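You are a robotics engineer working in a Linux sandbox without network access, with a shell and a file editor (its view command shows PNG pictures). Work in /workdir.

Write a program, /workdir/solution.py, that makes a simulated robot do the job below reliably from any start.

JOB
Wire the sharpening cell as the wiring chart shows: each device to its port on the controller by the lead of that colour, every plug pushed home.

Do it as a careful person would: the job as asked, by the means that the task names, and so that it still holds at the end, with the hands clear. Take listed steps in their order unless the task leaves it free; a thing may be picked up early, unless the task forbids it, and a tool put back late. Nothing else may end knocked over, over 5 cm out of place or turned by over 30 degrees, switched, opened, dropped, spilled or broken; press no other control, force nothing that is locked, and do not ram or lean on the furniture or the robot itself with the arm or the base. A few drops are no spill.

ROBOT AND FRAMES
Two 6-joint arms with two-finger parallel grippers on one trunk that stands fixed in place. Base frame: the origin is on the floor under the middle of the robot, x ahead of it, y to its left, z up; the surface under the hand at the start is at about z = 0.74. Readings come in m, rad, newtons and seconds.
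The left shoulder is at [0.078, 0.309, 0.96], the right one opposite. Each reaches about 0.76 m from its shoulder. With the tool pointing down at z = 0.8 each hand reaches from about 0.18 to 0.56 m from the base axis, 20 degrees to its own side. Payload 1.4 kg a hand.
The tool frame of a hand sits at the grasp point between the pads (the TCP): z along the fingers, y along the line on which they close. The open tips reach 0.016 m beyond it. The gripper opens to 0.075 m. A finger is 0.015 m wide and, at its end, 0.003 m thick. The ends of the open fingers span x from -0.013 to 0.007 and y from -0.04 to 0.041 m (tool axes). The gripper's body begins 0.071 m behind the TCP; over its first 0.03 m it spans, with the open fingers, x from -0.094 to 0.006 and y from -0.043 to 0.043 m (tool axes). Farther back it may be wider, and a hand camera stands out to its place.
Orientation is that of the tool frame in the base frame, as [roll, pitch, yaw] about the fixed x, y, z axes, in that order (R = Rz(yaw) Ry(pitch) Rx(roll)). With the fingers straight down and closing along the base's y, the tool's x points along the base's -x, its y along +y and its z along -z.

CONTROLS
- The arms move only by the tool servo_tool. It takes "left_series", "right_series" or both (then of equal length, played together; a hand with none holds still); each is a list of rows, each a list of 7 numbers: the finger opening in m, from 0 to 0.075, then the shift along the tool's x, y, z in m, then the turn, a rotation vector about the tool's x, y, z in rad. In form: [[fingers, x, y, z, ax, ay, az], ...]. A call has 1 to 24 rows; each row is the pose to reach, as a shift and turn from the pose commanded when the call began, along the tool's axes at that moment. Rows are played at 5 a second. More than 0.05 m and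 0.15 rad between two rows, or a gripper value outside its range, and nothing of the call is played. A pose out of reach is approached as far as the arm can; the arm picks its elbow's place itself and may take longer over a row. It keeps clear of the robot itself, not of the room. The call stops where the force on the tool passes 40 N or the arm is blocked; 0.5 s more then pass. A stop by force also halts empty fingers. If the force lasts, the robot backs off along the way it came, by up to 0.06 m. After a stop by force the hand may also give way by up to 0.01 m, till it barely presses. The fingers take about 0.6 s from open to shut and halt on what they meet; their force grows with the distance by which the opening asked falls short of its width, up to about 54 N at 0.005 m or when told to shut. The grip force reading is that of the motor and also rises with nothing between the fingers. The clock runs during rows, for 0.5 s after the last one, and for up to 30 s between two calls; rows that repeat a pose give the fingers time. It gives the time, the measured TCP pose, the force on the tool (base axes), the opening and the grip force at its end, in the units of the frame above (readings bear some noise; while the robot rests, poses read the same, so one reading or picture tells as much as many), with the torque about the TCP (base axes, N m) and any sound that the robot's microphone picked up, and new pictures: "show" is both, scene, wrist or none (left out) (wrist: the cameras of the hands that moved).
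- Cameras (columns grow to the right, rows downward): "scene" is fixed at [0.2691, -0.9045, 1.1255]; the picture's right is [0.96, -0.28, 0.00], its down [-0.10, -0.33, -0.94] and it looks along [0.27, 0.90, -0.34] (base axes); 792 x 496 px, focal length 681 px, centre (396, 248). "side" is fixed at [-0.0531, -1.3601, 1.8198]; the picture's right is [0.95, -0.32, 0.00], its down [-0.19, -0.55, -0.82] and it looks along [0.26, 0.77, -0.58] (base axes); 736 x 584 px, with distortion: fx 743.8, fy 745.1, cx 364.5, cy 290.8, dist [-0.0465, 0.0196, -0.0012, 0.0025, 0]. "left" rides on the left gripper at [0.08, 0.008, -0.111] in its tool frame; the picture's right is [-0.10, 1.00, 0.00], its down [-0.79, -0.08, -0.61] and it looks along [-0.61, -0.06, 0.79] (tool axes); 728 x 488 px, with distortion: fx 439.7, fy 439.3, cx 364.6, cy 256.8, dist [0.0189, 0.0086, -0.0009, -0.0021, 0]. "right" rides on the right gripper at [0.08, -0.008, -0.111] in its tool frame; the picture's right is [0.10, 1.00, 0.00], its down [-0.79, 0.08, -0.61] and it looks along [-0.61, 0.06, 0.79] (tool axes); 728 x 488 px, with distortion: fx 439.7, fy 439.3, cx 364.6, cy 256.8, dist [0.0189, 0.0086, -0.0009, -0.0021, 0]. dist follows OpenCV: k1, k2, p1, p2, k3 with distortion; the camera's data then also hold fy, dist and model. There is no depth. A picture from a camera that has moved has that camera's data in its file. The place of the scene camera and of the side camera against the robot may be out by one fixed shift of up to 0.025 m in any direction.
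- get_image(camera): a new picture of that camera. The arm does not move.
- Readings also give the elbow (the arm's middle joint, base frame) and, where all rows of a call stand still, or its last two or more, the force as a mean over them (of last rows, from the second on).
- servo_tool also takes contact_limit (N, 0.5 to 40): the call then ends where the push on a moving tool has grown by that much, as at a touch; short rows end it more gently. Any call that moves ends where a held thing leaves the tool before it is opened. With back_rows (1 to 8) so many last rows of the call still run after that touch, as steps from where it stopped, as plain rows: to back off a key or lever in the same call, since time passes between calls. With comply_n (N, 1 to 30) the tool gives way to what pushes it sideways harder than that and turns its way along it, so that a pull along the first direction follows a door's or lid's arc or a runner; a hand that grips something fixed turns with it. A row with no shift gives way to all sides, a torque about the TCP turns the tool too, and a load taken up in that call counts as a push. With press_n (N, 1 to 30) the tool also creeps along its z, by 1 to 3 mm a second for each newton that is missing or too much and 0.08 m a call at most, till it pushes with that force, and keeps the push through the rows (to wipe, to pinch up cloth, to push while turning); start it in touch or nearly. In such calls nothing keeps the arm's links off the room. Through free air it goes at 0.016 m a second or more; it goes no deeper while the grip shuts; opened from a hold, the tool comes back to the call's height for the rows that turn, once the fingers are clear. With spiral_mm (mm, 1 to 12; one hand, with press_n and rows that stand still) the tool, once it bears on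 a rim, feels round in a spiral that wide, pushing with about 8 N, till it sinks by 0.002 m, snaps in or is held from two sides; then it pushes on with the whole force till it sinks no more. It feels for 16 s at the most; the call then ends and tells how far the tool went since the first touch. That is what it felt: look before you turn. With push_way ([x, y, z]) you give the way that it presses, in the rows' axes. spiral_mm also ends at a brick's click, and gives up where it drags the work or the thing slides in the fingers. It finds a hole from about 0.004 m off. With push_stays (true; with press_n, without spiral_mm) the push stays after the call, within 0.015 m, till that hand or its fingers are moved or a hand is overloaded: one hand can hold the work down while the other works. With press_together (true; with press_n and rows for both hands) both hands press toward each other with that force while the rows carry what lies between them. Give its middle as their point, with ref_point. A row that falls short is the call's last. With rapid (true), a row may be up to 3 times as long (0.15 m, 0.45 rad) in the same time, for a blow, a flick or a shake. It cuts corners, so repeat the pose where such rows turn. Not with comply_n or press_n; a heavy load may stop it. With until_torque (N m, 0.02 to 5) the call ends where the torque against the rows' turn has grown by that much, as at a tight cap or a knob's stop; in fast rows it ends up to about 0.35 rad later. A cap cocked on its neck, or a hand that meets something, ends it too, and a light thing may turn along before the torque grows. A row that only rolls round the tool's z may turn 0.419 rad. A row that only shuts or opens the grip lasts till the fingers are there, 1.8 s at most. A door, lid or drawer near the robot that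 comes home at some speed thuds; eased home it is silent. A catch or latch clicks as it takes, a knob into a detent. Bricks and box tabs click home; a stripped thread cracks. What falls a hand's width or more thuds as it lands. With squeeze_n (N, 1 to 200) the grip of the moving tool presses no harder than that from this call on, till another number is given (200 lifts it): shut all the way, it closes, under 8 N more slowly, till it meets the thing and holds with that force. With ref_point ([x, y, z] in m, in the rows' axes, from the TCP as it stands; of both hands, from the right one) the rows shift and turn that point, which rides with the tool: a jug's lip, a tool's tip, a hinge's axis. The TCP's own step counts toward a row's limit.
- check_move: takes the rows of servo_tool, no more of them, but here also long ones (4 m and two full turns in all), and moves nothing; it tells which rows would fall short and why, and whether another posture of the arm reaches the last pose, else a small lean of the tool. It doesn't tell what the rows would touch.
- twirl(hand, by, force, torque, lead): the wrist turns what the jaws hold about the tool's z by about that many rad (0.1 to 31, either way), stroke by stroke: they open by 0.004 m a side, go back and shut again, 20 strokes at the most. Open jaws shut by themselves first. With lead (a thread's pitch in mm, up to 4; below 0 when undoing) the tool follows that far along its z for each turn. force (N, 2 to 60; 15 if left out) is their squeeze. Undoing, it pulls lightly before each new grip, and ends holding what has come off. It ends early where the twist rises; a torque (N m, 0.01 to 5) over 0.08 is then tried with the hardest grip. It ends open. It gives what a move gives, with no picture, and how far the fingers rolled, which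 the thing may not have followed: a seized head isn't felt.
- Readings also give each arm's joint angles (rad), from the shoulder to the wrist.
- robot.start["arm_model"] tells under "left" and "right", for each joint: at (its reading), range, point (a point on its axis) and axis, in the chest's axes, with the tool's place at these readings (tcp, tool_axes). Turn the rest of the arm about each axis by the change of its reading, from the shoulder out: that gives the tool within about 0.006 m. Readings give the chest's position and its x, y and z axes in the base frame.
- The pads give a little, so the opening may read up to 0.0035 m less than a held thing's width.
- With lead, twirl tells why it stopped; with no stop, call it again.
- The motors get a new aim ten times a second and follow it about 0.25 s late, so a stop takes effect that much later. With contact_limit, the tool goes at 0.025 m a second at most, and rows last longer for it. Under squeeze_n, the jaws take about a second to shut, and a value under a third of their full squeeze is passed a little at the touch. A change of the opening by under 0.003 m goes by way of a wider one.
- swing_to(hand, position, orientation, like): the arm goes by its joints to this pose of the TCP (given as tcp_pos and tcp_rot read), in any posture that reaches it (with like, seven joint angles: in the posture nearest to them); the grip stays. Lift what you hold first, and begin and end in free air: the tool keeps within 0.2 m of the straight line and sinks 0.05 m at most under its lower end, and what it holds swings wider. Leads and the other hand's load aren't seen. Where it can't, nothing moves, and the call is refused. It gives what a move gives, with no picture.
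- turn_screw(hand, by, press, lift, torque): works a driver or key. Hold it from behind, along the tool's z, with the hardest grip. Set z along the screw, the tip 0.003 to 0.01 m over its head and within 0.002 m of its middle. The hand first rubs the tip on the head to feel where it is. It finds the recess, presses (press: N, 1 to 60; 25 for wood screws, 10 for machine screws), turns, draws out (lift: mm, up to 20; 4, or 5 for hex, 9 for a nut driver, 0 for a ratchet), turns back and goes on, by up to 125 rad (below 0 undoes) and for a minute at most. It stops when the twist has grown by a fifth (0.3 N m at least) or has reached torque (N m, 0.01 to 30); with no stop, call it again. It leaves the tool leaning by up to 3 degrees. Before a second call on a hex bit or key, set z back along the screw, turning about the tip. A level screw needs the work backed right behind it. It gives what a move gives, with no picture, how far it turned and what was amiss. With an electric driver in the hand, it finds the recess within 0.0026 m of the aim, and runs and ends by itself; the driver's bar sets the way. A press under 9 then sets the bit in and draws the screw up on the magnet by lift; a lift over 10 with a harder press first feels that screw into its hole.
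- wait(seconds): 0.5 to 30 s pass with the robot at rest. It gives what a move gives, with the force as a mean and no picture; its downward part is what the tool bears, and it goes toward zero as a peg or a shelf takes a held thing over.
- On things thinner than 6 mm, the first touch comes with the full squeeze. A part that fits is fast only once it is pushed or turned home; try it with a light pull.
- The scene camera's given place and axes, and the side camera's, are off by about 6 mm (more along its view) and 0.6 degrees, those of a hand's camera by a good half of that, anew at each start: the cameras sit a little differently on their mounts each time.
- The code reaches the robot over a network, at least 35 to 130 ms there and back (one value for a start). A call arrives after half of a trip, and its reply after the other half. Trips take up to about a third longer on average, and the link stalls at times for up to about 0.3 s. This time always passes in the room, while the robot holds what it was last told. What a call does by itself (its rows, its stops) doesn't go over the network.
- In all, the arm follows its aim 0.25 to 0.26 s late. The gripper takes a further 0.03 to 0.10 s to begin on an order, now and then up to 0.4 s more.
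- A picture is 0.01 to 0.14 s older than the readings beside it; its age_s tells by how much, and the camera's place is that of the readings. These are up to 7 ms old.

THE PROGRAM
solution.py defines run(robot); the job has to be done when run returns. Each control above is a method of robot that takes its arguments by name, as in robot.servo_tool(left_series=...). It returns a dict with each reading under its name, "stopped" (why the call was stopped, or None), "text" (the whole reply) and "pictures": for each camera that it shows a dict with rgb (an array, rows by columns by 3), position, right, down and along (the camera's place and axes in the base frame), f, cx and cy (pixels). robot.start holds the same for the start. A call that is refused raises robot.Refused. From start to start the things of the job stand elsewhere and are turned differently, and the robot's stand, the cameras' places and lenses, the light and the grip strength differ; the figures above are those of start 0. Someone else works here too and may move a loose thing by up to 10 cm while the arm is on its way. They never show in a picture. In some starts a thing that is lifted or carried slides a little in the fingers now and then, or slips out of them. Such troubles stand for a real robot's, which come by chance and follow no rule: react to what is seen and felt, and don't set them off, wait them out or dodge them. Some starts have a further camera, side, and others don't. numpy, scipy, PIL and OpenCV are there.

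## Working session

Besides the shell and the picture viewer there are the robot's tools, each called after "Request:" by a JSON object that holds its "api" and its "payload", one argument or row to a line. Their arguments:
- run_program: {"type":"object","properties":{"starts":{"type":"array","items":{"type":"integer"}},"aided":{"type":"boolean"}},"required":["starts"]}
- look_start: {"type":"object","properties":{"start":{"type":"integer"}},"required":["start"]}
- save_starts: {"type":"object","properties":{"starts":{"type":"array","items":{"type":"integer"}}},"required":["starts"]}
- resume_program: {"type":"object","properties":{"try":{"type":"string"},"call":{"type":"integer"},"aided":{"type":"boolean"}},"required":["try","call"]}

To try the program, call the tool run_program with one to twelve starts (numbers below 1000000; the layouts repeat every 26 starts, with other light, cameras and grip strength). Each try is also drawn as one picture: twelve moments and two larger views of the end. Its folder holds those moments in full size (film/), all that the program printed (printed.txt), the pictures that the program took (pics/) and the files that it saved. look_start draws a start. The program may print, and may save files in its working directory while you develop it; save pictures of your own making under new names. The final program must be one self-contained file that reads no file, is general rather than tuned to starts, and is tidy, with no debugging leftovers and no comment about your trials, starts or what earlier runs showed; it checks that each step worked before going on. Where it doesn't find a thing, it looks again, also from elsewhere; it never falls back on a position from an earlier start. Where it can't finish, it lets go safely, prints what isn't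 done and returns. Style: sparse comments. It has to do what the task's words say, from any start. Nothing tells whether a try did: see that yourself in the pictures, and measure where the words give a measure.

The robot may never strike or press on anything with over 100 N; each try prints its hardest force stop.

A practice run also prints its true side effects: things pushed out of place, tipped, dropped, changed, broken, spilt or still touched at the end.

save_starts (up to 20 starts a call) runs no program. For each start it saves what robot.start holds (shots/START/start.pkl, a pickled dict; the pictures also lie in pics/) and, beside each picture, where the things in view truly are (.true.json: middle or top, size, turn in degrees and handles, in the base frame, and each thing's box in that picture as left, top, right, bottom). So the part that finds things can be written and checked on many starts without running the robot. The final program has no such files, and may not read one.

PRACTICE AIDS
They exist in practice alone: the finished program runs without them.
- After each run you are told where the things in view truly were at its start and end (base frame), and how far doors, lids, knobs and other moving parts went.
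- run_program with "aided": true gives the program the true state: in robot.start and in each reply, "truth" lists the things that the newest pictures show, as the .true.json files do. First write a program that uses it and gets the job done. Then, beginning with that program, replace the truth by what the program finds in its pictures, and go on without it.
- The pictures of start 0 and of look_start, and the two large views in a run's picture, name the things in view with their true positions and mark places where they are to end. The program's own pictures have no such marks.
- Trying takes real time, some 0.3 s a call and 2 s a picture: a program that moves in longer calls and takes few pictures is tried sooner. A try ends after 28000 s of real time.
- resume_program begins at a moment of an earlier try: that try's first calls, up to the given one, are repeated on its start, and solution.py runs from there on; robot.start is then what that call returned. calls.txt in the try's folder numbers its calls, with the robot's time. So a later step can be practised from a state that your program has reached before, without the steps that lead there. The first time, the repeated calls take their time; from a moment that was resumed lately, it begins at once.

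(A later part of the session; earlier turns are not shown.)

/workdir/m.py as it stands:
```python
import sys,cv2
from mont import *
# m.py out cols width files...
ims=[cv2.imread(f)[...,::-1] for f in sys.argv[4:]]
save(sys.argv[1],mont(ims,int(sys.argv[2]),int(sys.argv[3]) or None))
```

```bash
cd /workdir; cat src/g_find.py src/h_job.py
```

```text
LAMP = np.array([[0.058 + 0.023 * np.cos(a), -0.2 + 0.023 * np.sin(a), z]
                 for a in np.arange(12) * np.pi / 6 for z in (0.785, 0.872)])


def cable_at_rear(view, colour, C):
    """How much more of the colour continues behind a plug's body than ahead of it, from -1 to 1."""
    half = PLUGS[colour][0]
    tint = cv2.dilate(view.tint(colour), disc(3))
    outline = cv2.convexHull(view.pixels(apply(C, CORNERS * half)).astype(np.float32))
    seen = []
    for way in (-1, 1):
        uv = view.pixels(apply(C, np.outer(way * (half[2] + np.arange(0.002, 0.02, 0.0015)), EZ)))
        uv = uv[[cv2.pointPolygonTest(outline, (float(u), float(v)), True) < -2 for u, v in uv]][:6]
        seen.append(sample(tint, uv).mean() if len(uv) else 0.0)
    return float(seen[0] - seen[1])


def fit_lying(view, colour, P):
    """Fits a plug that lies near the pose P; returns its pose and how well it fits."""
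    flat = frame(np.eye(3), [0, 0, 0])
    P, agree, disagree = fit_plug([view], colour, flat @ P, [0.01, 0.01, 0.0015, 0.03, 0.03, 0.4])
    return P, agree - 0.6 * disagree


def find_plugs(view, colour, room):
    """The loose plugs of a colour in a picture, the best seen first."""
    mask = (view.tint(colour) > 0.5).astype(np.uint8)
    sockets = [CORNERS * [0.011, 0.011, 0.019] + [0, SOCKETS[name], TOP + 0.019] for name in room.plugged]
    for body in [LAMP] + sockets:
        points = apply(inv(view.T) @ room.cal.row, body)
        if points[:, 2].min() > 0.02:
            cv2.fillConvexPoly(mask, cv2.convexHull(np.round(view.pixels(points)).astype(np.int32)), 0)
    depth = cv2.distanceTransform(mask, cv2.DIST_L2, 5)
    v, u = np.nonzero(mask)
    places = view.on_level(np.c_[u, v], TABLE + 0.006)
    thick = np.zeros(mask.shape, np.float32)
    thick[v, u] = (depth[v, u] - 0.5) * apply(inv(view.T), places)[:, 2] / view.f[0] * (places[:, 0] < 0.85)
    count, labels = cv2.connectedComponents((thick > 0.0036).astype(np.uint8))
    found = []
    for i in range(1, count):
        v, u = np.nonzero(labels == i)
        if len(u) < 8 or not 0.0044 < thick[v, u].max() < 0.016:
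            continue
        for level in (TABLE, TOP):
            core = view.on_level(np.c_[u, v], level + 0.006)[:, :2]
            middle = np.average(core, axis=0, weights=thick[v, u] - 0.0035)
            if level == TOP and room.level(middle) != TOP:
                continue
            along = np.linalg.eigh(np.cov(core.T))[1][:, 1]
            for yaw in np.arctan2(along[1], along[0]) + np.array([0, np.pi]):
                P, score = fit_lying(view, colour, lying(colour, middle, yaw, level))
                rear = cable_at_rear(view, colour, view.fitted)
                if score > 0.25 and rear > 0.15:
                    found.append((score + 0.3 * rear, P))
    found.sort(key=lambda item: -item[0])
    return [(score, P) for k, (score, P) in enumerate(found)
            if all(norm(view.project(P[:3, 3]) - view.project(Q[:3, 3])) > 0.011 * view.scale(P[:3, 3])
                   for _, Q in found[:k])]
WIRING = {'blue': ('CAM', 'camera'), 'yellow': ('3', 'sensor'), 'green': ('2', 'lamp'), 'red': ('MOTOR', 'relay')}
SQUEEZE = 200
ORDER = -1


def between_pads(H):
    """The pose that a plug takes when the pads shut on it."""
    phi, _ = grip_of(H)
    R = turns(-EY, phi) @ H[:3, :3]
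    psi = np.round(np.arctan2(R[1, 0], R[0, 0]) / (np.pi / 2)) * np.pi / 2
    return frame(held(phi, psi, 0.0)[:3, :3], H[:3, 3] * [1, 0, 1])


def pin_at(arm, colour, R, place):
    """The tool's pose that puts the held plug's tip at a place, with the plug turned as R."""
    return frame(R, place - R @ pin_tip(colour)) @ inv(arm.plug)


class Job:
    def __init__(self, robot):
        self.robot, start = robot, robot.start
        chains = {hand: Chain(start['arm_model'][hand], np.round(start['chest position'], 3)) for hand in ('left', 'right')}
        mounts = {hand: inv(chain.fk(chain.q0)) @ View(start['pictures'][hand]).T for hand, chain in chains.items()}
        self.cal = Calibration(chains, mounts)
        self.room = Room(self.cal)
        self.arms = [Arm(robot, hand, chain, self.room) for hand, chain in chains.items()]
        self.arms[0].other, self.arms[1].other = self.arms[::-1]
        self.loose = {colour: [] for colour in WIRING}

    def park(self, arm):
        T = frame(attitude(0, 25 * DEG), [0.3, 0.36 * arm.side, 1.04])
        if apart(arm.T, T)[0] > 0.03:
            arm.travel(T)

    def survey(self):
        """Finds the row of boxes and calibrates both arms on it."""
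        for arm in self.arms:
            self.park(arm)
        for arm in self.arms[::-1]:
            for x, y in ((0.33, 0.05), (0.38, 0.0), (0.29, 0.0), (0.36, 0.14), (0.42, 0.08), (0.33, -0.08)):
                arm.travel(frame(attitude(-20 * DEG * arm.side, 10 * DEG), [x, y * arm.side, 0.97]))
                view = arm.look()
                self.cal.learn_tips(view)
                if self.cal.learn(view):
                    break
            else:
                raise Setback('the controller was not found')
            for x, y, z, yaw, lean, side in ((0.02, 0.0, 0.9, -25, 25, 0), (-0.03, -0.04, 0.93, -30, 10, -20),
                                             (0.0, 0.05, 0.88, 10, 15, 15), (0.0, 0.14, 0.95, -60, 0, 0),
                                             (0.0, 0.28, 0.95, 0, 10, 0)):
                T = frame(attitude(arm.side * yaw * DEG, lean * DEG, arm.side * side * DEG),
                          [*(self.cal.place + [x, y * arm.side]), z])
                q = arm.joints(T)
                if q is not None and arm.clearance(q[None])[0] > 0.015:
                    arm.travel(T)
                    view = arm.look()
                    self.cal.learn_tips(view)
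                    self.cal.learn(view)
            self.park(arm)
        say('survey', self.cal.place, [len(t) for t in self.cal.tips.values()], len(self.cal.sights))  #D

    def look_at(self, place, shun):
        """Looks at a place with the hand that sees it best, and notes the loose plugs in the picture."""
        target = np.r_[place, TABLE]
        (cost, T, ray), arm = min(((viewpoint(arm, target, 0.3, shun), arm) for arm in self.arms), key=lambda o: o[0][0])
        if not np.isfinite(cost):
            return None
        shun.append(ray)
        self.park(arm.other)
        arm.opening = 0.0
        arm.travel(T)
        return arm.look()

    def find(self, colour):
        """The poses of a lead's loose plugs."""
        port, device = WIRING[colour]
        count = 2 - len(self.room.plugged & {port, device})
        row_x, y = self.cal.place[0], self.cal.place[1] + (SOCKETS[port] + SOCKETS[device]) / 2
        first = np.mean([P[:2, 3] for P in self.loose[colour]], axis=0) if self.loose[colour] else [row_x + 0.17, y]
        places = [first, first] + [[row_x + dx, y + dy] for dx, dy in ((0.17, 0.14), (0.17, -0.14), (0.0, 0.0), (0.17, 0.0))]
        found, shun = [], []
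        for k, place in enumerate(places):
            view = self.look_at(place, shun)
            if view is None:
                continue
            for score, P in find_plugs(view, colour, self.room):
                if score > 0.6 and all(norm(P[:3, 3] - Q[:3, 3]) > 0.025 for Q in found):
                    found.append(P)
            dump('find', view, colour, [inv(view.T) @ P for P in found])  #D
            say('find', colour, k, [fmt(P[:3, 3]) for P in found], truths(colour))  #D
            if len(found) >= count or found and k >= 2:
                break
        if not found:
            raise Setback('no loose %s plug is in sight' % colour)
        self.loose[colour] = found
        return found

    def in_hand(self, arm, colour, depth=0.0006, tipping=0.005):
        """Looks how the plug sits in the fingers; depth and tipping tell how little is known of that."""
        if arm.gap < 0.005:
            raise Setback('the %s plug slipped out of the fingers' % colour)
        view = arm.look()
        ray = arm.plug[:3, 3] - view.mount[:3, 3]
        B = frame(turns(EY, np.arctan2(ray[0], ray[2])), np.zeros(3))

        def fit(slid, depth, tipping):
            H, agree, disagree = fit_plug([view], colour, inv(B) @ arm.plug @ frame(np.eye(3), slid * EZ),
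                                          [0.004, 0.0006, depth, 0.008, tipping, 0.008], [inv(B) @ view.mount])
            return agree - disagree, B @ H

        score, H = fit(0, depth, tipping)
        if score < 0.3 or apart(H, arm.plug)[0] > 0.001 + 1.5 * depth:
            say('in hand: slid?', score, gripinfo(H))  #D
            score, H = max((fit(slid, 0.003, max(tipping, 0.08)) for slid in (0, -0.005, 0.005)), key=lambda o: o[0])
        say('in hand', arm.hand, gripinfo(arm.plug), '->', gripinfo(H), score, arm.gap)  #D
        view.fitted = inv(view.mount) @ H  #D
        dump('hand', [view], colour)  #D
        if score < 0.1:
            raise Setback('the %s plug is not seen in the fingers' % colour)
        arm.plug = H
        return view

    def shut(self, arm, colour, H):
        arm.grip(0.0, 4, squeeze_n=SQUEEZE)
        H = between_pads(H)
        say('shut', arm.hand, gripinfo(H), arm.gap, arm.reply['stopped'])  #D
        if abs(arm.gap + 0.0012 - width_in(colour, H)) > 0.002:
            raise Setback('the %s plug was not gripped' % colour)
        arm.plug = H

    def pick(self, arm, colour, P, front):
        self.park(arm.other)
        arm.opening = 2 * PLUGS[colour][0][1] + SPREAD
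        arm.travel(picking(arm, P, colour, front)[1], short_by=0.055 * EZ)
        view = arm.look()
        near = [Q for _, Q in find_plugs(view, colour, self.room) if norm(Q[:3, 3] - P[:3, 3]) < 0.025]
        dump('hover', view, colour, [inv(view.T) @ Q for Q in near])  #D
        if not near:
            raise Setback('the %s plug is no longer where it was' % colour)
        say('hover', (near[0] - P)[:3, 3] * 1e3)  #D
        P = near[0]
        cost, T, _ = picking(arm, P, colour, front)
        if not np.isfinite(cost):
            raise Setback('the %s plug is out of reach' % colour)
        hold = inv(P) @ T
        arm.move(shifted(T, 0.018 * EZ), 0.015, 0.002)
        view = arm.look()
        Q, score = fit_lying(view, colour, P)
        dump('low', view, colour)  #D
        say('low', (Q - P)[:3, 3] * 1e3, score, truthof(view, Q, colour))  #D
        if score < 0.4:
            raise Setback('the %s plug is no longer where it was' % colour)
        P, T = Q, Q @ hold
        arm.move(shifted(T, 0.002 * EZ), 0.006, 0.001)
        arm.move(shifted(T, -0.003 * EZ), 0.003)
        say('touch', (arm.T - T)[:3, 3] * 1e3)  #D
        self.shut(arm, colour, inv(arm.T) @ P)
        arm.withdraw(0, 0.04, 0.015)
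        self.in_hand(arm, colour, 0.002, 0.06)

    def hand_over(self, giver, colour, grips, costs, spot, anchor):
        taker = giver.other
        costs = (costs + crowding(giver, giver.plug, taker, grips, colour)
                 + 1.5 * np.abs(grips[:, 1, :3] @ giver.plug[1, :3]))
        cost, P, G = meeting(giver, taker, grips, costs, spot, anchor)
        if not np.isfinite(cost):
            raise Setback('the hands cannot meet to pass the %s plug' % colour)
        say('meet', giver.hand, cost, P[:3, 3], P[:3, 2], gripinfo(G))  #D
        giver.travel(P @ inv(giver.plug), 0.025)
        self.in_hand(giver, colour)
        P = giver.T @ giver.plug
        taker.opening = width_in(colour, G) + SPREAD + 0.012
        taker.travel(backed(P @ inv(G), 0.05))
        for back in (0.03, 0.012):
            taker.move(backed(P @ inv(G), back), 0.012, 0.002)
            views = [taker.look(), giver.look()]
            Q, agree, disagree = fit_plug(views, colour, P, [0.003] * 3 + [0.05] * 3)
            say('take', (inv(taker.T) @ Q - inv(taker.T) @ P)[:3, 3] * 1e3, np.degrees(apart(P, Q)[1]), agree, disagree)  #D
            dump('take', views, colour)  #D
            P = Q
            taker.opening = width_in(colour, G) + SPREAD
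        taker.move(P @ inv(G), 0.005, 0.0008)
        if apart(taker.T @ G, P)[0] > 0.003:
            raise Setback('the hands did not meet to pass the %s plug' % colour)
        self.shut(taker, colour, inv(taker.T) @ P)
        giver.grip(width_in(colour, giver.plug) + SPREAD, 3)
        giver.plug = None
        giver.withdraw(0.03, pace=0.01)
        giver.withdraw(0.035, pace=0.02)
        self.park(giver)
        self.in_hand(taker, colour, 0.0025, 0.02)

    def bring(self, colour, socket):
        """Gets a loose plug of the lead into a hand, gripped so that it can go into the socket."""
        plugs = self.find(colour)
        fits = {arm: insertion(arm, socket, colour, rear_grips(colour))[0] for arm in self.arms}
        options = [(picking(arm, P, colour, front)[0] + (fits[arm.other] if front else fits[arm] + 3), k, arm, front)
                   for k, P in enumerate(plugs) for arm in self.arms for front in (True, False)]
        cost, k, arm, front = min(options, key=lambda option: option[0])
        say('plan', colour, socket, cost, plugs[k][:3, 3], plugs[k][:3, 2], arm.hand, front)  #D
        if not np.isfinite(cost):
            raise Setback('the %s plug is out of reach' % colour)
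        P = plugs.pop(k)
        ends = [self.cal.socket(name) + 0.07 * EZ for name in WIRING[colour] if name in self.room.plugged]
        anchor = (ends + [apply(Q, [0, 0, -0.06]) for Q in plugs + [P]])[0]
        spot = np.r_[(P[:2, 3] + self.cal.socket(socket)[:2]) / 2, 0.91]
        self.pick(arm, colour, P, front)
        if not front:
            phi, psi = grid(np.array([120, 135, 150, 165, -135, -120, -105]) * DEG, np.arange(4) * np.pi / 2)
            keep = np.abs(np.sin(psi)) < 0.5 if colour == 'blue' else slice(None)
            grips = held(phi[keep], psi[keep], PLUGS[colour][0][2] - FRONT)
            self.hand_over(arm, colour, grips, np.zeros(len(grips)), spot, anchor)
            arm = arm.other
        grips = rear_grips(colour, range(10, 41, 5), (0, 90, 180, 270), (REAR, REAR - 0.002))
        costs = np.array([insertion(arm.other, socket, colour, G[None])[0] for G in grips]) + np.resize([0, 1], len(grips))
        self.hand_over(arm, colour, grips, costs, spot, anchor)
        return arm.other

    def hole(self, view, socket):
        """The pixel of a socket's opening, by the marks around it if it is hidden."""
        places = apply(self.cal.row, MARKS)
        marks = view.marks()
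        pairs = match_marks(marks, places, 0.005)
        own = places[list(SOCKETS).index(socket)]
        if not len(pairs):
            say('hole not seen')  #D
            return view.project(own)
        weight = 1 / (np.linalg.norm(places[pairs[:, 0]] - own, axis=1) + 0.015) ** 2
        return view.project(own) + np.average(marks[pairs[:, 1], :2] - view.project(places[pairs[:, 0]]), 0, weight)

    def sight(self, arm, colour, socket):
        """Looks at the held plug and its socket; returns the picture, the opening's pixel and whether the pin seems in."""
        view = self.in_hand(arm, colour)
        uv = self.hole(view, socket)
        P, ray = view.tool @ arm.plug, unit(view.rays(uv))
        sunk, _, beside = np.linalg.solve(np.c_[-P[:3, 2], ray, unit(np.cross(ray, P[:3, 2]))],
                                          view.T[:3, 3] - apply(P, pin_tip(colour)))
        dump('socket', view, colour, marks=[view.on_level(uv, TOP)])  #D
        say('sight', (apply(P, pin_tip(colour)) - view.on_level(uv, TOP)) * 1e3, 'sunk', sunk * 1e3, beside * 1e3, truthof(view, P, colour))  #D
        return view, uv, sunk > 0.0015 and abs(beside) < 0.0015

    def lower(self, arm, colour, R, place):
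        """Lets the pin down on a place until it is stopped or well below it; returns the height of its tip."""
        tip, stalls = apply(arm.plug, pin_tip(colour)), 0
        T = pin_at(arm, colour, R, place + 0.005 * EZ)
        arm.move(T, 0.004)
        arm.settle(T, 0.0007, tip, 4)
        height = apply(arm.T, tip)[2]
        say('over', (apply(arm.T, tip) - place) * 1e3)  #D
        for _ in range(12):
            arm.settle(pin_at(arm, colour, R, np.r_[place[:2], height - 0.0022]), 0, tip, 1)
            before, height = height, apply(arm.T, tip)[2]
            stalls = stalls + 1 if before - height < 0.0006 else 0
            say('  down', (apply(arm.T, tip) - place) * 1e3, arm.force)  #D
            if stalls == 3 or height < place[2] - 0.005:
                break
        return height

    def push(self, arm, colour, forces):
        """Presses the held plug down, harder step by step; returns whether it snapped home."""
        for force in forces:
            if not arm.snapped:
                arm.press(force, apply(arm.plug, pin_tip(colour)))
                say('press', force, (apply(arm.T @ arm.plug, pin_tip(colour))[2] - TOP) * 1e3, arm.force)  #D
        return arm.snapped

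    def insert(self, arm, colour, socket):
        cost, _, P = insertion(arm, socket, colour, arm.plug[None])
        say('insert', colour, socket, arm.hand, cost)  #D
        if not np.isfinite(cost):
            raise Setback('the %s plug is held badly for its socket' % colour)
        R, hole = P[:3, :3], self.cal.socket(socket)
        arm.travel(pin_at(arm, colour, R, hole + 0.022 * EZ), 0.025)
        self.cal.learn(self.in_hand(arm, colour))
        hole = self.cal.socket(socket)
        for nudge in (0, None, 0, -0.0018, 0.0018, None, 0, -0.0035, 0.0035):
            arm.move(pin_at(arm, colour, R, hole + 0.009 * EZ), 0.006)
            view, uv, _ = self.sight(arm, colour, socket)
            hole = view.on_level(uv, hole[2])
            away = unit(view.rays(uv) * [1, 1, 0])
            if nudge is None:
                hole[2] = np.clip(self.lower(arm, colour, R, hole + 0.012 * away), TOP - 0.008, TOP + 0.008)
                say('level', (hole[2] - TOP) * 1e3)  #D
                arm.withdraw(0, 0.008)
                continue
            arm.snapped = False
            sunk = hole[2] - self.lower(arm, colour, R, hole + nudge * away)
            self.push(arm, colour, (4,))  #D
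            self.sight(arm, colour, socket)  #D
            if self.push(arm, colour, (4, 8, 11, 14) + ((17, 20, 24) if sunk > 0.0015 else ())):
                break
            arm.play(arm.steps(arm.aim_q, arm.q, 0.01))
            arm.withdraw(0, 0.025)
        else:
            raise Setback('the %s plug did not go into %s' % (colour, socket))
        arm.press(10, apply(arm.plug, pin_tip(colour)))
        self.room.plugged.add(socket)
        self.let_go(arm, colour)

    def let_go(self, arm, colour):
        arm.play(arm.steps(arm.aim_q, (arm.q + arm.aim_q) / 2, 0.01))
        arm.play(arm.steps(arm.aim_q, arm.q, 0.01))
        arm.grip(width_in(colour, arm.plug) + RELEASE, 3)
        arm.plug = None
        arm.withdraw(0.02, 0.015, 0.01)
        arm.follow(arm.column(arm.q, 0.95), 0.02)

    def lay_down(self, arm, colour):
        port, device = (self.cal.socket(name) for name in WIRING[colour])
        yaw, lean, dx, dy = grid(np.arange(-60, 61, 20) * DEG, np.arange(-15, 46, 15) * DEG, (0.12, 0.15, 0.18),
                                 (-0.08, -0.04, 0, 0.04, 0.08))
        T = frame(attitude(yaw, lean), (port + device) / 2 + np.c_[dx, dy, 0 * dx])
        P = T @ arm.plug
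        low = np.minimum(apply(P, np.outer([-0.02, 0.02], EZ))[..., 2].min(1) - 0.006, T[:, 2, 3] - 0.016)
        T = shifted(T, np.outer(TABLE + 0.002 - low, EZ))
        T = T[(strain(arm, T, 0.03)[0] + 5 * np.abs(dy) + P[:, 2, 2] ** 2).argmin()]
        arm.travel(T, 0.02, 0.02 * EZ)
        arm.move(T, 0.006)
        self.let_go(arm, colour)

    def recover(self, colour):
        """Lays down what a hand still holds and clears the table."""
        holder = next((arm for arm in self.arms if arm.plug is not None and arm.gap > 0.005), None)
        for arm in sorted(self.arms, key=lambda arm: arm is holder):
            for _ in range(3):
                try:
                    if arm is holder and arm.plug is not None and arm.gap > 0.005:
                        self.lay_down(arm, colour)
                    elif arm.T[2, 3] < 1.0:
                        arm.plug = None
                        arm.grip(max(arm.gap + RELEASE, 0.024), 3)
                        arm.withdraw(0.04)
                    self.park(arm)
                    break
                except Setback as setback:
                    say('in recover:', setback)  #D
                    arm.withdraw(0.015, 0.025)
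            arm.plug = None

    def connect(self, colour, socket):
        try:
            job_save(self, colour=colour, socket=socket)  #D
            arm = self.bring(colour, socket)
            job_save(self, colour=colour, socket=socket, hand=arm.hand)  #D
            self.insert(arm, colour, socket)
            say('DONE', colour, socket)  #D
        except Setback as setback:
            say('SETBACK', colour, socket, setback)  #D
            self.recover(colour)

    def wire(self):
        for colour in ('green', 'yellow', 'blue', 'red'):
            for socket in WIRING[colour][::ORDER]:
                for _ in range(2):
                    if socket not in self.room.plugged:
                        self.connect(colour, socket)


def run(robot):
    robot = Spy(robot)  #D
    job = Job(robot)
    job.survey()
    job.wire()
    for arm in job.arms:
        job.park(arm)
    print('plugged:', sorted(job.room.plugged))
```

```bash
cd /workdir; cat src/x_dev.py build.py l.py dev.py tmp/off.py
```

```text
import pickle, time
np.set_printoptions(precision=3,suppress=True,linewidth=200)
NUM=[0]; LOG=[]
def show(v): return (255*np.clip(v.rgb*.75,0,1)**.8).astype(np.uint8)
def fmt(a):
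    if isinstance(a,(float,np.floating)): return '%.4g'%a if abs(a)<.1 else '%.2f'%a
    if isinstance(a,np.ndarray) and a.dtype.kind=='f': return '('+' '.join(('%.3f' if np.abs(a).max()<1.001 else '%.1f')%x for x in a.ravel())+')'
    return str(a)
def say(*a):
    t=CALLS[0] if 'CALLS' in globals() else 0
    with open('log.txt','a') as f: f.write('%4d '%t+' '.join(fmt(x) for x in a)+'\n')
def gripinfo(H):
    phi,s=grip_of(H); R=turns(-EY,phi)@H[:3,:3]; off=(PAD-H[:3,3])@np.cross(EY,H[:3,2])
    return '[phi %.1f psi %.0f s %.1f off %.1f y %.1f]'%(phi/DEG,np.arctan2(R[1,0],R[0,0])/DEG,s*1e3,off*1e3,H[1,3]*1e3)
def draw_plug(im,v,colour,C,col=(255,0,255)):
    half,pin,_=PLUGS[colour]
    p,n=plug_outline(v,colour,C); P=apply(C,p); uv=v.pixels(P)+n*(BEVEL*v.f[0]/P[:,2])[:,None]
    for u in np.vstack([uv,v.pixels(apply(C,[[0,0,half[2]+pin]]))]):
        if v.inside(u,1): im[int(round(u[1])),int(round(u[0]))]=col
    return im
def crop(im,u,r=90,k=2):
    return cv2.resize(cv2.getRectSubPix(im,(2*r,2*r),(float(round(u[0]))+.5,float(round(u[1]))+.5)),None,fx=k,fy=k,interpolation=cv2.INTER_NEAREST)
def put(n,im): cv2.imwrite(n+'.jpg',im[...,::-1],[1,93])
def dump(tag,views,colour,Cs=None,marks=()):
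    n='d%04d_%s'%(CALLS[0],tag)
    with open('views.pkl','ab') as f: pickle.dump((tag,colour,Cs,[{k:getattr(v,k,None) for k in ('call','hand','T','tool','mount','fitted','q','way','hands')} for v in (views if isinstance(views,list) else [views])]),f)
    if Cs is not None:
        im=show(views)
        for C in Cs:
            try: draw_plug(im,views,colour,C)
            except Exception: pass
        return put(n,im)
    o=[]
    for v in views if isinstance(views,list) else [views]:
        im=show(v)
        try:
            draw_plug(im,v,colour,v.fitted)
            for m in marks:
                u=np.round(v.project(m)).astype(int)
                if v.inside(u,1): im[u[1],u[0]]=(0,255,255)
            o.append(crop(im,np.clip(v.pixels(v.fitted[:3,3]),90,v.size-90)))
        except Exception: o.append(cv2.resize(im,(360,360)))
    put(n,np.hstack(o))
VERBOSE=[0]; TRUTH=[None]; CALLS=[0]
def truthof(view,P,colour):
    T=TRUTH[0]
    if not T: return ''
    T=[t for t in (T['things'] if isinstance(T,dict) else T) if t['name']==colour+' plug']
    if not T: return ''
    half,pin,_=PLUGS[colour]; c=apply(P,[0,0,pin/2-.005])
    t=min(T,key=lambda t:norm(t['centre']-c))
    return 'TRUE %s tilt %s yaw %s'%(fmt((c-t['centre'])*1e3),t.get('tilt'),t.get('yaw'))
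def truths(colour):
    T=TRUTH[0]
    if not T: return ''
    return 'TRUE '+' '.join('%s t%s y%s z%s'%(t['centre'],t.get('tilt'),t.get('yaw'),t.get('foot_top_z')) for t in (T['things'] if isinstance(T,dict) else T) if t['name']==colour+' plug')
class Spy:
    def __init__(s,robot): s.r=robot; s.start=robot.start; s.Refused=robot.Refused
    def __getattr__(s,n):
        def f(**k):
            r=getattr(s.r,n)(**k); CALLS[0]+=1
            if r.get('truth'): TRUTH[0]=r['truth']
            ex={a[:22]:str(b)[:110] for a,b in r.items() if 'out of reach' in a or 'sound' in a or 'heard' in a or 'micro' in a}
            if ex or r.get('stopped'): say('   !',n,r.get('stopped'),ex)
            return r
        return f
def job_save(job,name=None,**kw):
    rs=[a.robot for a in job.arms]
    for a in job.arms: a.robot=None; a.reply={k:v for k,v in a.reply.items() if k!='pictures'}
    d=lambda o:{k:v for k,v in o.__dict__.items()}
    S=dict(cal={k:v for k,v in d(job.cal).items() if k!='chains'},chains={h:d(c) for h,c in job.cal.chains.items()},room={k:v for k,v in d(job.room).items() if k!='cal'},
        arms=[{k:v for k,v in d(a).items() if k not in('chain','cal','room','other')} for a in job.arms],job={k:v for k,v in d(job).items() if k not in('cal','room','arms','robot')},calls=CALLS[0],kw=kw)
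    pickle.dump(S,open(name or 's%04d.pkl'%CALLS[0],'wb'))
    for a,r in zip(job.arms,rs): a.robot=r
def job_load(robot,name):
    S=pickle.load(open(name,'rb'))
    def mk(C,d): o=C.__new__(C); o.__dict__.update(d); return o
    job=mk(Job,S['job']); job.robot=robot; job.cal=mk(Calibration,S['cal']); job.cal.chains={h:mk(Chain,c) for h,c in S['chains'].items()}
    job.room=mk(Room,S['room']); job.room.cal=job.cal; job.arms=[mk(Arm,a) for a in S['arms']]
    for a,b in zip(job.arms,job.arms[::-1]): a.robot,a.chain,a.cal,a.room,a.other=robot,job.cal.chains[a.hand],job.cal,job.room,b
    CALLS[0]=S['calls']; return job,S['kw']
import sys,glob,re
final='--final' in sys.argv
files=[a for a in sys.argv[1:] if a[0]!='-']
files=sorted(glob.glob('/workdir/src/[a-w]_*.py'))+([] if final else ['/workdir/src/x_dev.py'])+files
s='\n\n'.join(open(f).read().rstrip('\n')+'\n' for f in files)
if final: s=''.join(l for l in s.splitlines(True) if not l.rstrip().endswith('#D'))
open('/workdir/solution.py','w').write(s)
import sys,re
run,a,b=sys.argv[1],int(sys.argv[2]),int(sys.argv[3]); skip=sys.argv[4] if len(sys.argv)>4 else '^$'
for l in open(f'/workdir/runs/{run}/log.txt'):
    if a<=int(l.split()[0])<=b and not re.search(skip,l): print(l.rstrip()[:190])
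import glob,json,time
from mont import *
for f in sorted(glob.glob('/workdir/src/[a-w]_*.py')): exec(compile(open(f).read(),f,'exec'))
np.set_printoptions(precision=4,suppress=True,linewidth=170)
def truth(s):
    T={}
    for c in ['scene','right','left','side']:
        for t in json.load(open(f'/workdir/shots/{s}/pics/000_{c}.true.json'))['things']:
            if 'plug' in t['name']: T[(t['name'].split()[0],tuple(t['centre']))]=t
    return T
def show(v): return (255*np.clip(v.rgb*.75,0,1)**.8).astype(np.uint8)
def meas(r,h): return frame(Rot.from_euler('xyz',r[h+'_tcp_rot']).as_matrix(),r[h+'_tcp_pos'])
from PIL import Image
def dumps(run,tags=None):
    out=[]
    with open(f'/workdir/runs/{run}/views.pkl','rb') as f:
        while True:
            try: d=pickle.load(f)
            except EOFError: break
            if tags is None or d[0] in tags: out.append(d)
    return out
def view_of(run,d):
    calls=[int(l.split()[0]) for l in open(f'/workdir/runs/{run}/calls.txt') if 'get_image' in l]
    files=sorted((f for f in glob.glob(f'/workdir/runs/{run}/pics/*.png') if '/000_' not in f),key=lambda f:int(f.split('/')[-1].split('_')[0]))
    n=files[len(files)-len(calls)+calls.index(d['call'])][:-4]
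    p=json.load(open(n+'.json')); p['rgb']=np.array(Image.open(n+'.png').convert('RGB'))
    v=View(p); v.__dict__.update(d); return v
import sys; sys.path.insert(0,'/workdir')
from dev import *
class Fake:
    def __init__(s,st): s.start=st
def world(s,place=None):
    st=load(s); ch={h:Chain(st['arm_model'][h],np.array([0,0,.96])) for h in ('left','right')}
    cal=Calibration(ch,{h:inv(ch[h].fk(ch[h].q0))@View(st['pictures'][h]).T for h in ch}); room=Room(cal)
    arms={h:Arm(Fake(st),h,ch[h],room) for h in ch}; arms['left'].other=arms['right']; arms['right'].other=arms['left']
    cal.place=place
    return cal,room,arms
LAY=pickle.load(open('/workdir/tmp/layouts.pkl','rb'))
```

View /workdir/runs/021_start3/film.png

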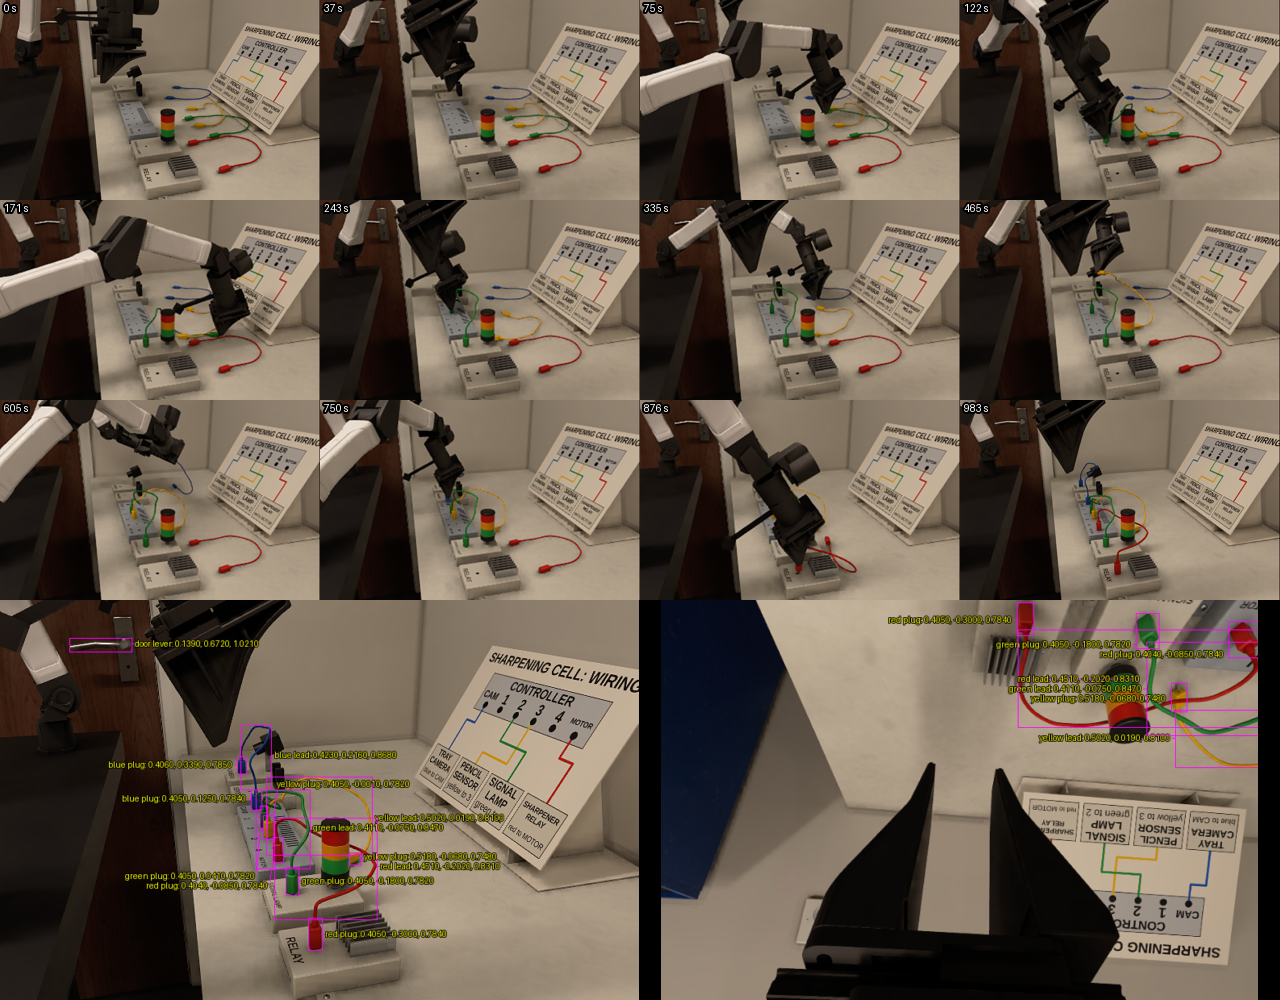

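```bash
cd /workdir; ls runs/021_start1 | head -20; python3 l.py 021_start1 0 300 'down|press|over|sight'
```

```text
calls.txt
d0030_find.jpg
d0033_find.jpg
d0036_hover.jpg
d0039_low.jpg
d0047_hand.jpg
d0050_hand.jpg
d0057_take.jpg
d0061_take.jpg
d0073_hand.jpg
d0076_hand.jpg
d0078_hand.jpg
d0078_socket.jpg
d0090_hand.jpg
d0090_socket.jpg
d0098_hand.jpg
d0098_socket.jpg
d0107_hand.jpg
d0107_socket.jpg
d0119_hand.jpg
  28 survey (0.406 -0.031) [4, 5] 12
  30 find green 0 ['(0.662 -0.031 0.747)'] TRUE [0.66, -0.027, 0.746] t90 y-124.0 z[0.74, 0.753] [0.599, -0.166, 0.746] t90 y-117.0 z[0.74, 0.753]
  33 find green 1 ['(0.662 -0.031 0.747)', '(0.600 -0.166 0.747)'] TRUE [0.66, -0.027, 0.746] t90 y-124.0 z[0.74, 0.753] [0.599, -0.166, 0.746] t90 y-117.0 z[0.74, 0.753]
  33 plan green lamp 0.52 (0.600 -0.166 0.747) (-0.899 0.439 0.005) right True
  39 low (0.4 1.8 -0.3) 1.00 TRUE (-1.7 1.8 0.2) tilt 90 yaw -117.0
  44 touch (0.8 -0.9 -1.7)
  45 shut right [phi 115.1 psi 0 s 10.4 off 0.0 y 0.0] 0.0119 None
  47 in hand right [phi 115.1 psi 0 s 10.4 off 0.0 y 0.0] -> [phi 116.6 psi -0 s 10.6 off 0.1 y -0.4] 0.37 0.0119
  47 meet right 2.69 (0.534 -0.150 0.926) (-0.580 -0.814 -0.031) [phi 40.0 psi -90 s -5.5 off -0.0 y 0.0]
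  50 in hand right [phi 116.6 psi -0 s 10.6 off 0.1 y -0.4] -> [phi 116.6 psi -0 s 10.7 off -0.0 y -0.4] 0.34 0.0119
  57 take (-2.1 5.9 -0.9) 1.09 0.48 0.01149
  61 take (-1.8 0.3 -0.7) 1.27 0.44 0.01176
  68 shut left [phi 40.3 psi -90 s -6.6 off -0.5 y 0.0] 0.0124 None
  73 in hand left [phi 40.3 psi -90 s -6.6 off -0.5 y 0.0] -> [phi 40.2 psi -90 s -6.3 off 2.1 y 0.3] 0.61 0.0124
  73 insert green lamp left 0.51
  76 in hand left [phi 40.2 psi -90 s -6.3 off 2.1 y 0.3] -> [phi 40.2 psi -90 s -6.0 off 2.2 y 0.0] 0.59 0.012
  78 in hand left [phi 40.2 psi -90 s -6.0 off 2.2 y 0.0] -> [phi 40.2 psi -90 s -6.0 off 2.3 y -0.0] 0.57 0.0119
  90 in hand left [phi 40.2 psi -90 s -6.0 off 2.3 y -0.0] -> [phi 40.2 psi -90 s -6.0 off 2.4 y 0.0] 0.57 0.0119
  93    ! servo_tool stopped in row 6 (left hand): the arm was blocked; the commanded pose is now the measured one {}
  94    ! servo_tool stopped in row 16 (left hand): the arm was blocked; the commanded pose is now the measured one {}
  98 in hand left [phi 40.2 psi -90 s -6.0 off 2.4 y 0.0] -> [phi 40.2 psi -90 s -6.0 off 2.4 y 0.0] 0.59 0.0119
 104 level 1.14
 107 in hand left [phi 40.2 psi -90 s -6.0 off 2.4 y 0.0] -> [phi 40.2 psi -90 s -6.0 off 2.4 y 0.1] 0.55 0.0119
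 119 in hand left [phi 40.2 psi -90 s -6.0 off 2.4 y 0.1] -> [phi 40.2 psi -90 s -6.1 off 2.4 y 0.1] 0.59 0.0119
 121    ! servo_tool None {'heard': 'snap'}
 127 DONE green lamp
 130 find green 0 [] TRUE [0.54, -0.089, 0.749] t90 y-156.0 z[0.74, 0.758] [0.405, -0.23, 0.782] t0 y-41.0 z[0.756, 0.807]
 133 find green 1 ['(0.551 -0.107 0.746)'] TRUE [0.54, -0.089, 0.749] t90 y-156.0 z[0.74, 0.758] [0.405, -0.23, 0.782] t0 y-41.0 z[0.756, 0.807]
 133 plan green 2 0.09896 (0.551 -0.107 0.746) (-0.455 0.890 -0.022) right True
 138 SETBACK green 2 the green plug is no longer where it was
 144 find green 0 ['(0.541 -0.090 0.747)'] TRUE [0.54, -0.089, 0.749] t90 y-156.0 z[0.74, 0.758] [0.405, -0.23, 0.782] t0 y-41.0 z[0.756, 0.807]
 144 plan green 2 0.09932 (0.541 -0.090 0.747) (-0.405 0.914 0.003) right True
 155 low (-5.0 -1.9 0.6) 0.51 TRUE (0.5 1.6 0.1) tilt 90 yaw -156.0
 160 touch (0.1 1.4 0.8)
 161 shut right [phi 115.1 psi 0 s 12.7 off 1.2 y -0.0] 0.0159 None
 161 SETBACK green 2 the green plug was not gripped
 167 find yellow 0 ['(0.527 0.007 0.747)'] TRUE [0.525, 0.009, 0.746] t90 y-66.0 z[0.74, 0.753] [0.579, -0.111, 0.746] t90 y-62.0 z[0.74, 0.753]
 170 find yellow 1 ['(0.527 0.007 0.747)'] TRUE [0.525, 0.009, 0.746] t90 y-66.0 z[0.74, 0.753] [0.579, -0.111, 0.746] t90 y-62.0 z[0.74, 0.753]
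 173 find yellow 2 ['(0.527 0.007 0.747)'] TRUE [0.525, 0.009, 0.746] t90 y-66.0 z[0.74, 0.753] [0.579, -0.111, 0.746] t90 y-62.0 z[0.74, 0.753]
 173 plan yellow sensor 0.07787 (0.527 0.007 0.747) (-0.912 -0.411 0.006) right True
 184 low (-0.1 1.6 0.3) 1.00 TRUE (-1.1 1.8 0.7) tilt 90 yaw -66.0
 187 touch (2.8 0.6 0.6)
 188 shut right [phi 115.4 psi 0 s 8.6 off 2.1 y 0.0] 0.0116 None
 190 in hand right [phi 115.4 psi 0 s 8.6 off 2.1 y 0.0] -> [phi 116.0 psi 0 s 6.8 off 0.8 y 1.0] 0.41 0.0116
 190 meet right 3.66 (0.445 0.021 0.923) (-0.594 -0.797 -0.107) [phi 35.0 psi -90 s -7.5 off 0.0 y 0.0]
 192 in hand: slid? 0.15 [phi 116.0 psi 0 s 6.6 off 1.0 y 0.8]
 192 in hand right [phi 116.0 psi 0 s 6.8 off 0.8 y 1.0] -> [phi 121.3 psi 0 s 4.8 off 0.1 y 0.8] 0.30 0.0116
 197 take (-3.9 1.0 -2.0) 5.20 0.47 0.05747
 202 take (0.4 -1.1 0.8) 2.38 0.39 0.02299
 209 shut left [phi 35.1 psi -90 s -9.4 off 0.5 y -0.0] 0.0125 None
 214 in hand left [phi 35.1 psi -90 s -9.4 off 0.5 y -0.0] -> [phi 35.0 psi -90 s -7.6 off 3.4 y -0.1] 0.63 0.0125
 214 insert yellow sensor left 0.18
 217 in hand left [phi 35.0 psi -90 s -7.6 off 3.4 y -0.1] -> [phi 35.0 psi -90 s -7.3 off 3.6 y -0.0] 0.57 0.0121
 219 in hand left [phi 35.0 psi -90 s -7.3 off 3.6 y -0.0] -> [phi 35.0 psi -90 s -7.4 off 3.7 y -0.0] 0.57 0.0121
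 230 in hand left [phi 35.0 psi -90 s -7.4 off 3.7 y -0.0] -> [phi 35.0 psi -91 s -7.6 off 3.7 y 0.1] 0.55 0.0121
 238 in hand left [phi 35.0 psi -91 s -7.6 off 3.7 y 0.1] -> [phi 35.0 psi -91 s -7.6 off 3.8 y 0.1] 0.57 0.0121
 248 level 1.74
 251 in hand left [phi 35.0 psi -91 s -7.6 off 3.8 y 0.1] -> [phi 35.0 psi -91 s -7.6 off 3.8 y 0.1] 0.57 0.0121
 263 in hand left [phi 35.0 psi -91 s -7.6 off 3.8 y 0.1] -> [phi 34.9 psi -91 s -7.9 off 3.7 y 0.1] 0.57 0.0121
 266    ! servo_tool None {'heard': 'snap'}
 272 DONE yellow sensor
 275 find yellow 0 [] TRUE [0.405, 0.17, 0.782] t1 y-11.0 z[0.756, 0.807] [0.533, -0.033, 0.748] t84 y110.0 z[0.739, 0.757]
 278 find yellow 1 ['(0.531 -0.030 0.747)'] TRUE [0.405, 0.17, 0.782] t1 y-11.0 z[0.756, 0.807] [0.533, -0.033, 0.748] t84 y110.0 z[0.739, 0.757]
 278 plan yellow 3 0.10 (0.531 -0.030 0.747) (0.320 -0.948 -0.001) right True
 287    ! servo_tool None {'right hand out of reac': "row 1 (row 1: the arm can't take that pose from this posture; short by 0.024 m and 0.07 rad)"}
 288 SETBACK yellow 3 the right arm was stopped on its way
 294 find yellow 0 [] TRUE [0.405, 0.17, 0.782] t1 y-11.0 z[0.756, 0.807] [0.534, -0.036, 0.747] t85 y110.0 z[0.739, 0.756]
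 297 find yellow 1 ['(0.533 -0.033 0.747)'] TRUE [0.405, 0.17, 0.782] t1 y-11.0 z[0.756, 0.807] [0.534, -0.036, 0.747] t85 y110.0 z[0.739, 0.756]
 297 plan yellow 3 0.10 (0.533 -0.033 0.747) (0.319 -0.948 0.001) right True
```

```bash
cd /workdir; python3 m.py tmp/a.png 3 520 runs/021_start1/d0130_find.jpg runs/021_start1/d0133_find.jpg runs/021_start1/d0138_hover.jpg runs/021_start1/d0144_find.jpg runs/021_start1/d01[45]*_hover.jpg runs/021_start1/d0155_low.jpg; python3 l.py 021_start1 300 800 'down|press|over \(|sight|in hand|low'
```

```text
 314 touch (-0.5 -0.1 -1.5)
 315 shut right [phi 115.0 psi 0 s 11.4 off 1.3 y -0.0] 0.0117 None
 317 meet right 3.43 (0.463 -0.030 0.923) (0.117 -0.889 -0.443) [phi 35.0 psi -90 s -7.5 off 0.0 y 0.0]
 325 take (-2.9 1.9 -2.3) 2.27 0.46 0
 333 take (0.097 -0.916 0.025) 1.69 0.43 0.05618
 340 shut left [phi 34.9 psi -90 s -7.2 off 0.6 y -0.0] 0.012 None
 381 level 1.51
 401    ! servo_tool None {'heard': 'snap'}
 410 find blue 0 ['(0.528 0.191 0.745)', '(0.575 0.196 0.745)'] TRUE [0.572, 0.199, 0.745] t90 y176.0 z[0.74, 0.75] [0.524, 0.194, 0.75] t68 y143.0 z[0.737, 0.764]
 410 plan blue camera 3.24 (0.528 0.191 0.745) (0.573 0.820 -0.008) left False
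 424 touch (3.9 3.4 5.7)
 425 shut left [phi -79.4 psi -180 s -4.0 off -9.4 y 0.0] 0.0159 None
 427 meet left 2.22 (0.455 0.178 0.954) (-0.251 -0.703 0.666) [phi 150.0 psi 180 s 11.0 off -0.0 y 0.0]
 428    ! servo_tool stopped in row 16 (left hand): the arm was blocked; the commanded pose is now the measured one {}
 428 SETBACK blue camera the left arm was stopped on its way
 439 find blue 0 ['(0.535 0.192 0.745)', '(0.585 0.194 0.745)'] TRUE [0.583, 0.196, 0.745] t90 y167.0 z[0.74, 0.75] [0.532, 0.194, 0.75] t69 y134.0 z[0.737, 0.764]
 439 plan blue camera 3.12 (0.535 0.192 0.745) (0.686 0.728 -0.008) left False
 453 touch (1.3 1.3 2.4)
 454 shut left [phi -75.4 psi 180 s -6.7 off -5.5 y -0.0] 0.0162 None
 456 meet left 3.28 (0.441 0.114 0.972) (-0.232 -0.643 0.730) [phi 150.0 psi 180 s 11.0 off -0.0 y 0.0]
 457    ! servo_tool stopped in row 16 (left hand): the arm was blocked; the commanded pose is now the measured one {}
 457 SETBACK blue camera the left arm was stopped on its way
 468 find blue 0 [] TRUE [0.607, 0.198, 0.746] t90 y115.0 z[0.74, 0.752] [0.589, 0.175, 0.75] t68 y41.0 z[0.737, 0.763]
 471 find blue 1 ['(0.608 0.201 0.745)', '(0.589 0.176 0.745)'] TRUE [0.607, 0.198, 0.746] t90 y115.0 z[0.74, 0.752] [0.589, 0.175, 0.75] t68 y41.0 z[0.737, 0.763]
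 471 plan blue CAM 1.62 (0.589 0.176 0.745) (0.694 -0.720 0.002) left True
 481 SETBACK blue CAM the blue plug is no longer where it was
 487 find blue 0 ['(0.614 0.155 0.745)', '(0.605 0.188 0.745)'] TRUE [0.603, 0.191, 0.747] t90 y122.0 z[0.74, 0.753] [0.612, 0.158, 0.748] t79 y41.0 z[0.738, 0.757]
 487 plan blue CAM 1.75 (0.605 0.188 0.745) (0.851 0.524 -0.003) left True
 488    ! servo_tool stopped in row 16 (left hand): the arm was blocked; the commanded pose is now the measured one {}
 488 SETBACK blue CAM the left arm was stopped on its way
 491    ! servo_tool stopped in row 16 (left hand): the arm was blocked; the commanded pose is now the measured one {}
 491 in recover: the left arm was stopped on its way
 495 find red 0 [] TRUE [0.557, -0.276, 0.746] t90 y-86.0 z[0.74, 0.753] [0.567, -0.416, 0.746] t90 y-86.0 z[0.74, 0.753]
 498 find red 1 ['(0.556 -0.273 0.747)'] TRUE [0.557, -0.276, 0.746] t90 y-86.0 z[0.74, 0.753] [0.567, -0.416, 0.746] t90 y-86.0 z[0.74, 0.753]
 501 find red 2 ['(0.556 -0.273 0.747)'] TRUE [0.557, -0.276, 0.746] t90 y-86.0 z[0.74, 0.753] [0.567, -0.416, 0.746] t90 y-86.0 z[0.74, 0.753]
 501 plan red relay 3.05 (0.556 -0.273 0.747) (-0.997 -0.082 -0.001) right False
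 518 touch (2.3 3.5 -1.3)
 519 shut right [phi 100.7 psi 0 s -11.0 off -0.4 y -0.0] 0.0118 None
 521 meet right 1.20 (0.487 -0.251 0.933) (-0.720 0.636 0.279) [phi 165.0 psi -90 s 11.5 off -0.0 y 0.0]
 534 take (0.934 -0.168 -0.138) 2.35 0.84 0
 542 take (-0.703 0.409 0.103) 1.72 0.68 0.01316
 548 SETBACK red relay the hands did not meet to pass the red plug
 563 find red 0 ['(0.539 -0.227 0.747)'] TRUE [0.539, -0.23, 0.747] t88 y-117.0 z[0.74, 0.754] [0.542, -0.426, 0.746] t90 y-87.0 z[0.74, 0.753]
 566 find red 1 ['(0.539 -0.227 0.747)'] TRUE [0.539, -0.23, 0.747] t88 y-117.0 z[0.74, 0.754] [0.542, -0.426, 0.746] t90 y-87.0 z[0.74, 0.753]
 569 find red 2 ['(0.539 -0.227 0.747)'] TRUE [0.539, -0.23, 0.747] t88 y-117.0 z[0.74, 0.754] [0.542, -0.426, 0.746] t90 y-87.0 z[0.74, 0.753]
 569 plan red relay 3.79 (0.539 -0.227 0.747) (-0.891 0.454 0.003) right False
 586 touch (-0.0 3.3 -1.4)
 587 shut right [phi 110.0 psi 0 s -7.0 off 1.5 y -0.0] 0.012 None
 589 meet right 1.21 (0.391 -0.224 0.920) (-0.649 0.430 0.628) [phi 165.0 psi -90 s 11.5 off -0.0 y 0.0]
 602 take (1.6 1.0 1.6) 0.65 0.45 0.10
 610 take (-2.1 0.2 -1.5) 1.76 0.52 0.05479
 617 shut left [phi 165.2 psi -90 s 11.4 off 2.9 y 0.0] 0.0119 None
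 622 meet left 3.83 (0.422 -0.200 0.933) (-0.271 0.958 -0.088) [phi 40.0 psi 0 s -7.5 off -0.0 y 0.0]
 630 take (1.2 -2.7 1.1) 1.68 0.63 0.03571
 633 take (0.603 -0.064 0.545) 0.68 0.64 0.04651
 639 shut right [phi 39.8 psi 0 s -7.8 off 0.4 y 0.0] 0.012 None
 645 insert red relay right 0.47
 650 hole not seen
 663 hole not seen
 666    ! servo_tool None {'heard': 'snap'}
 672 DONE red relay
 674 find red 0 ['(0.534 -0.448 0.747)'] TRUE [0.405, -0.35, 0.784] t1 y-119.0 z[0.761, 0.808] [0.535, -0.449, 0.747] t90 y-18.0 z[0.74, 0.754]
 674 plan red MOTOR 0.11 (0.534 -0.448 0.747) (-0.314 -0.949 0.011) right True
 689 touch (0.8 2.5 -0.9)
 690 shut right [phi 115.1 psi 0 s 8.8 off 0.9 y -0.0] 0.0119 None
 692 meet right 3.12 (0.448 -0.267 0.927) (-0.117 -0.847 -0.519) [phi 25.0 psi -90 s -7.5 off 0.0 y 0.0]
 702 take (-0.8 1.7 -1.4) 2.87 0.46 0
 710 take (-0.834 -0.208 -0.976) 0.83 0.41 0
 717 shut left [phi 24.5 psi -90 s -9.7 off -1.5 y -0.0] 0.0122 None
 722 insert red MOTOR left inf
 722 SETBACK red MOTOR the red plug is held badly for its socket
 723    ! servo_tool None {'left hand out of reach': 'row 10 (row 10: the arm is stretched; short by 0.007 m and 0.052 rad)'}
 724 in recover: the left arm was stopped on its way
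 736 find red 0 ['(0.565 -0.189 0.747)'] TRUE [0.405, -0.35, 0.784] t1 y-119.0 z[0.761, 0.808] [0.565, -0.192, 0.749] t90 y-20.0 z[0.74, 0.758]
 736 plan red MOTOR 0.11 (0.565 -0.189 0.747) (-0.332 -0.943 -0.001) right True
 750 touch (-1.7 3.7 -1.4)
 751 shut right [phi 115.0 psi 0 s 8.5 off -0.5 y -0.0] 0.012 None
 753 meet right 2.42 (0.400 -0.204 0.917) (-0.611 -0.763 -0.211) [phi 35.0 psi -90 s -5.5 off 0.0 y 0.0]
 763 take (0.849 -0.279 0.119) 2.08 0.59 0
 767 take (-0.201 -0.384 -0.210) 0.62 0.54 0.01176
 770 shut left [phi 35.1 psi -90 s -5.5 off -0.3 y 0.0] 0.012 None
 775 insert red MOTOR left 0.23
```

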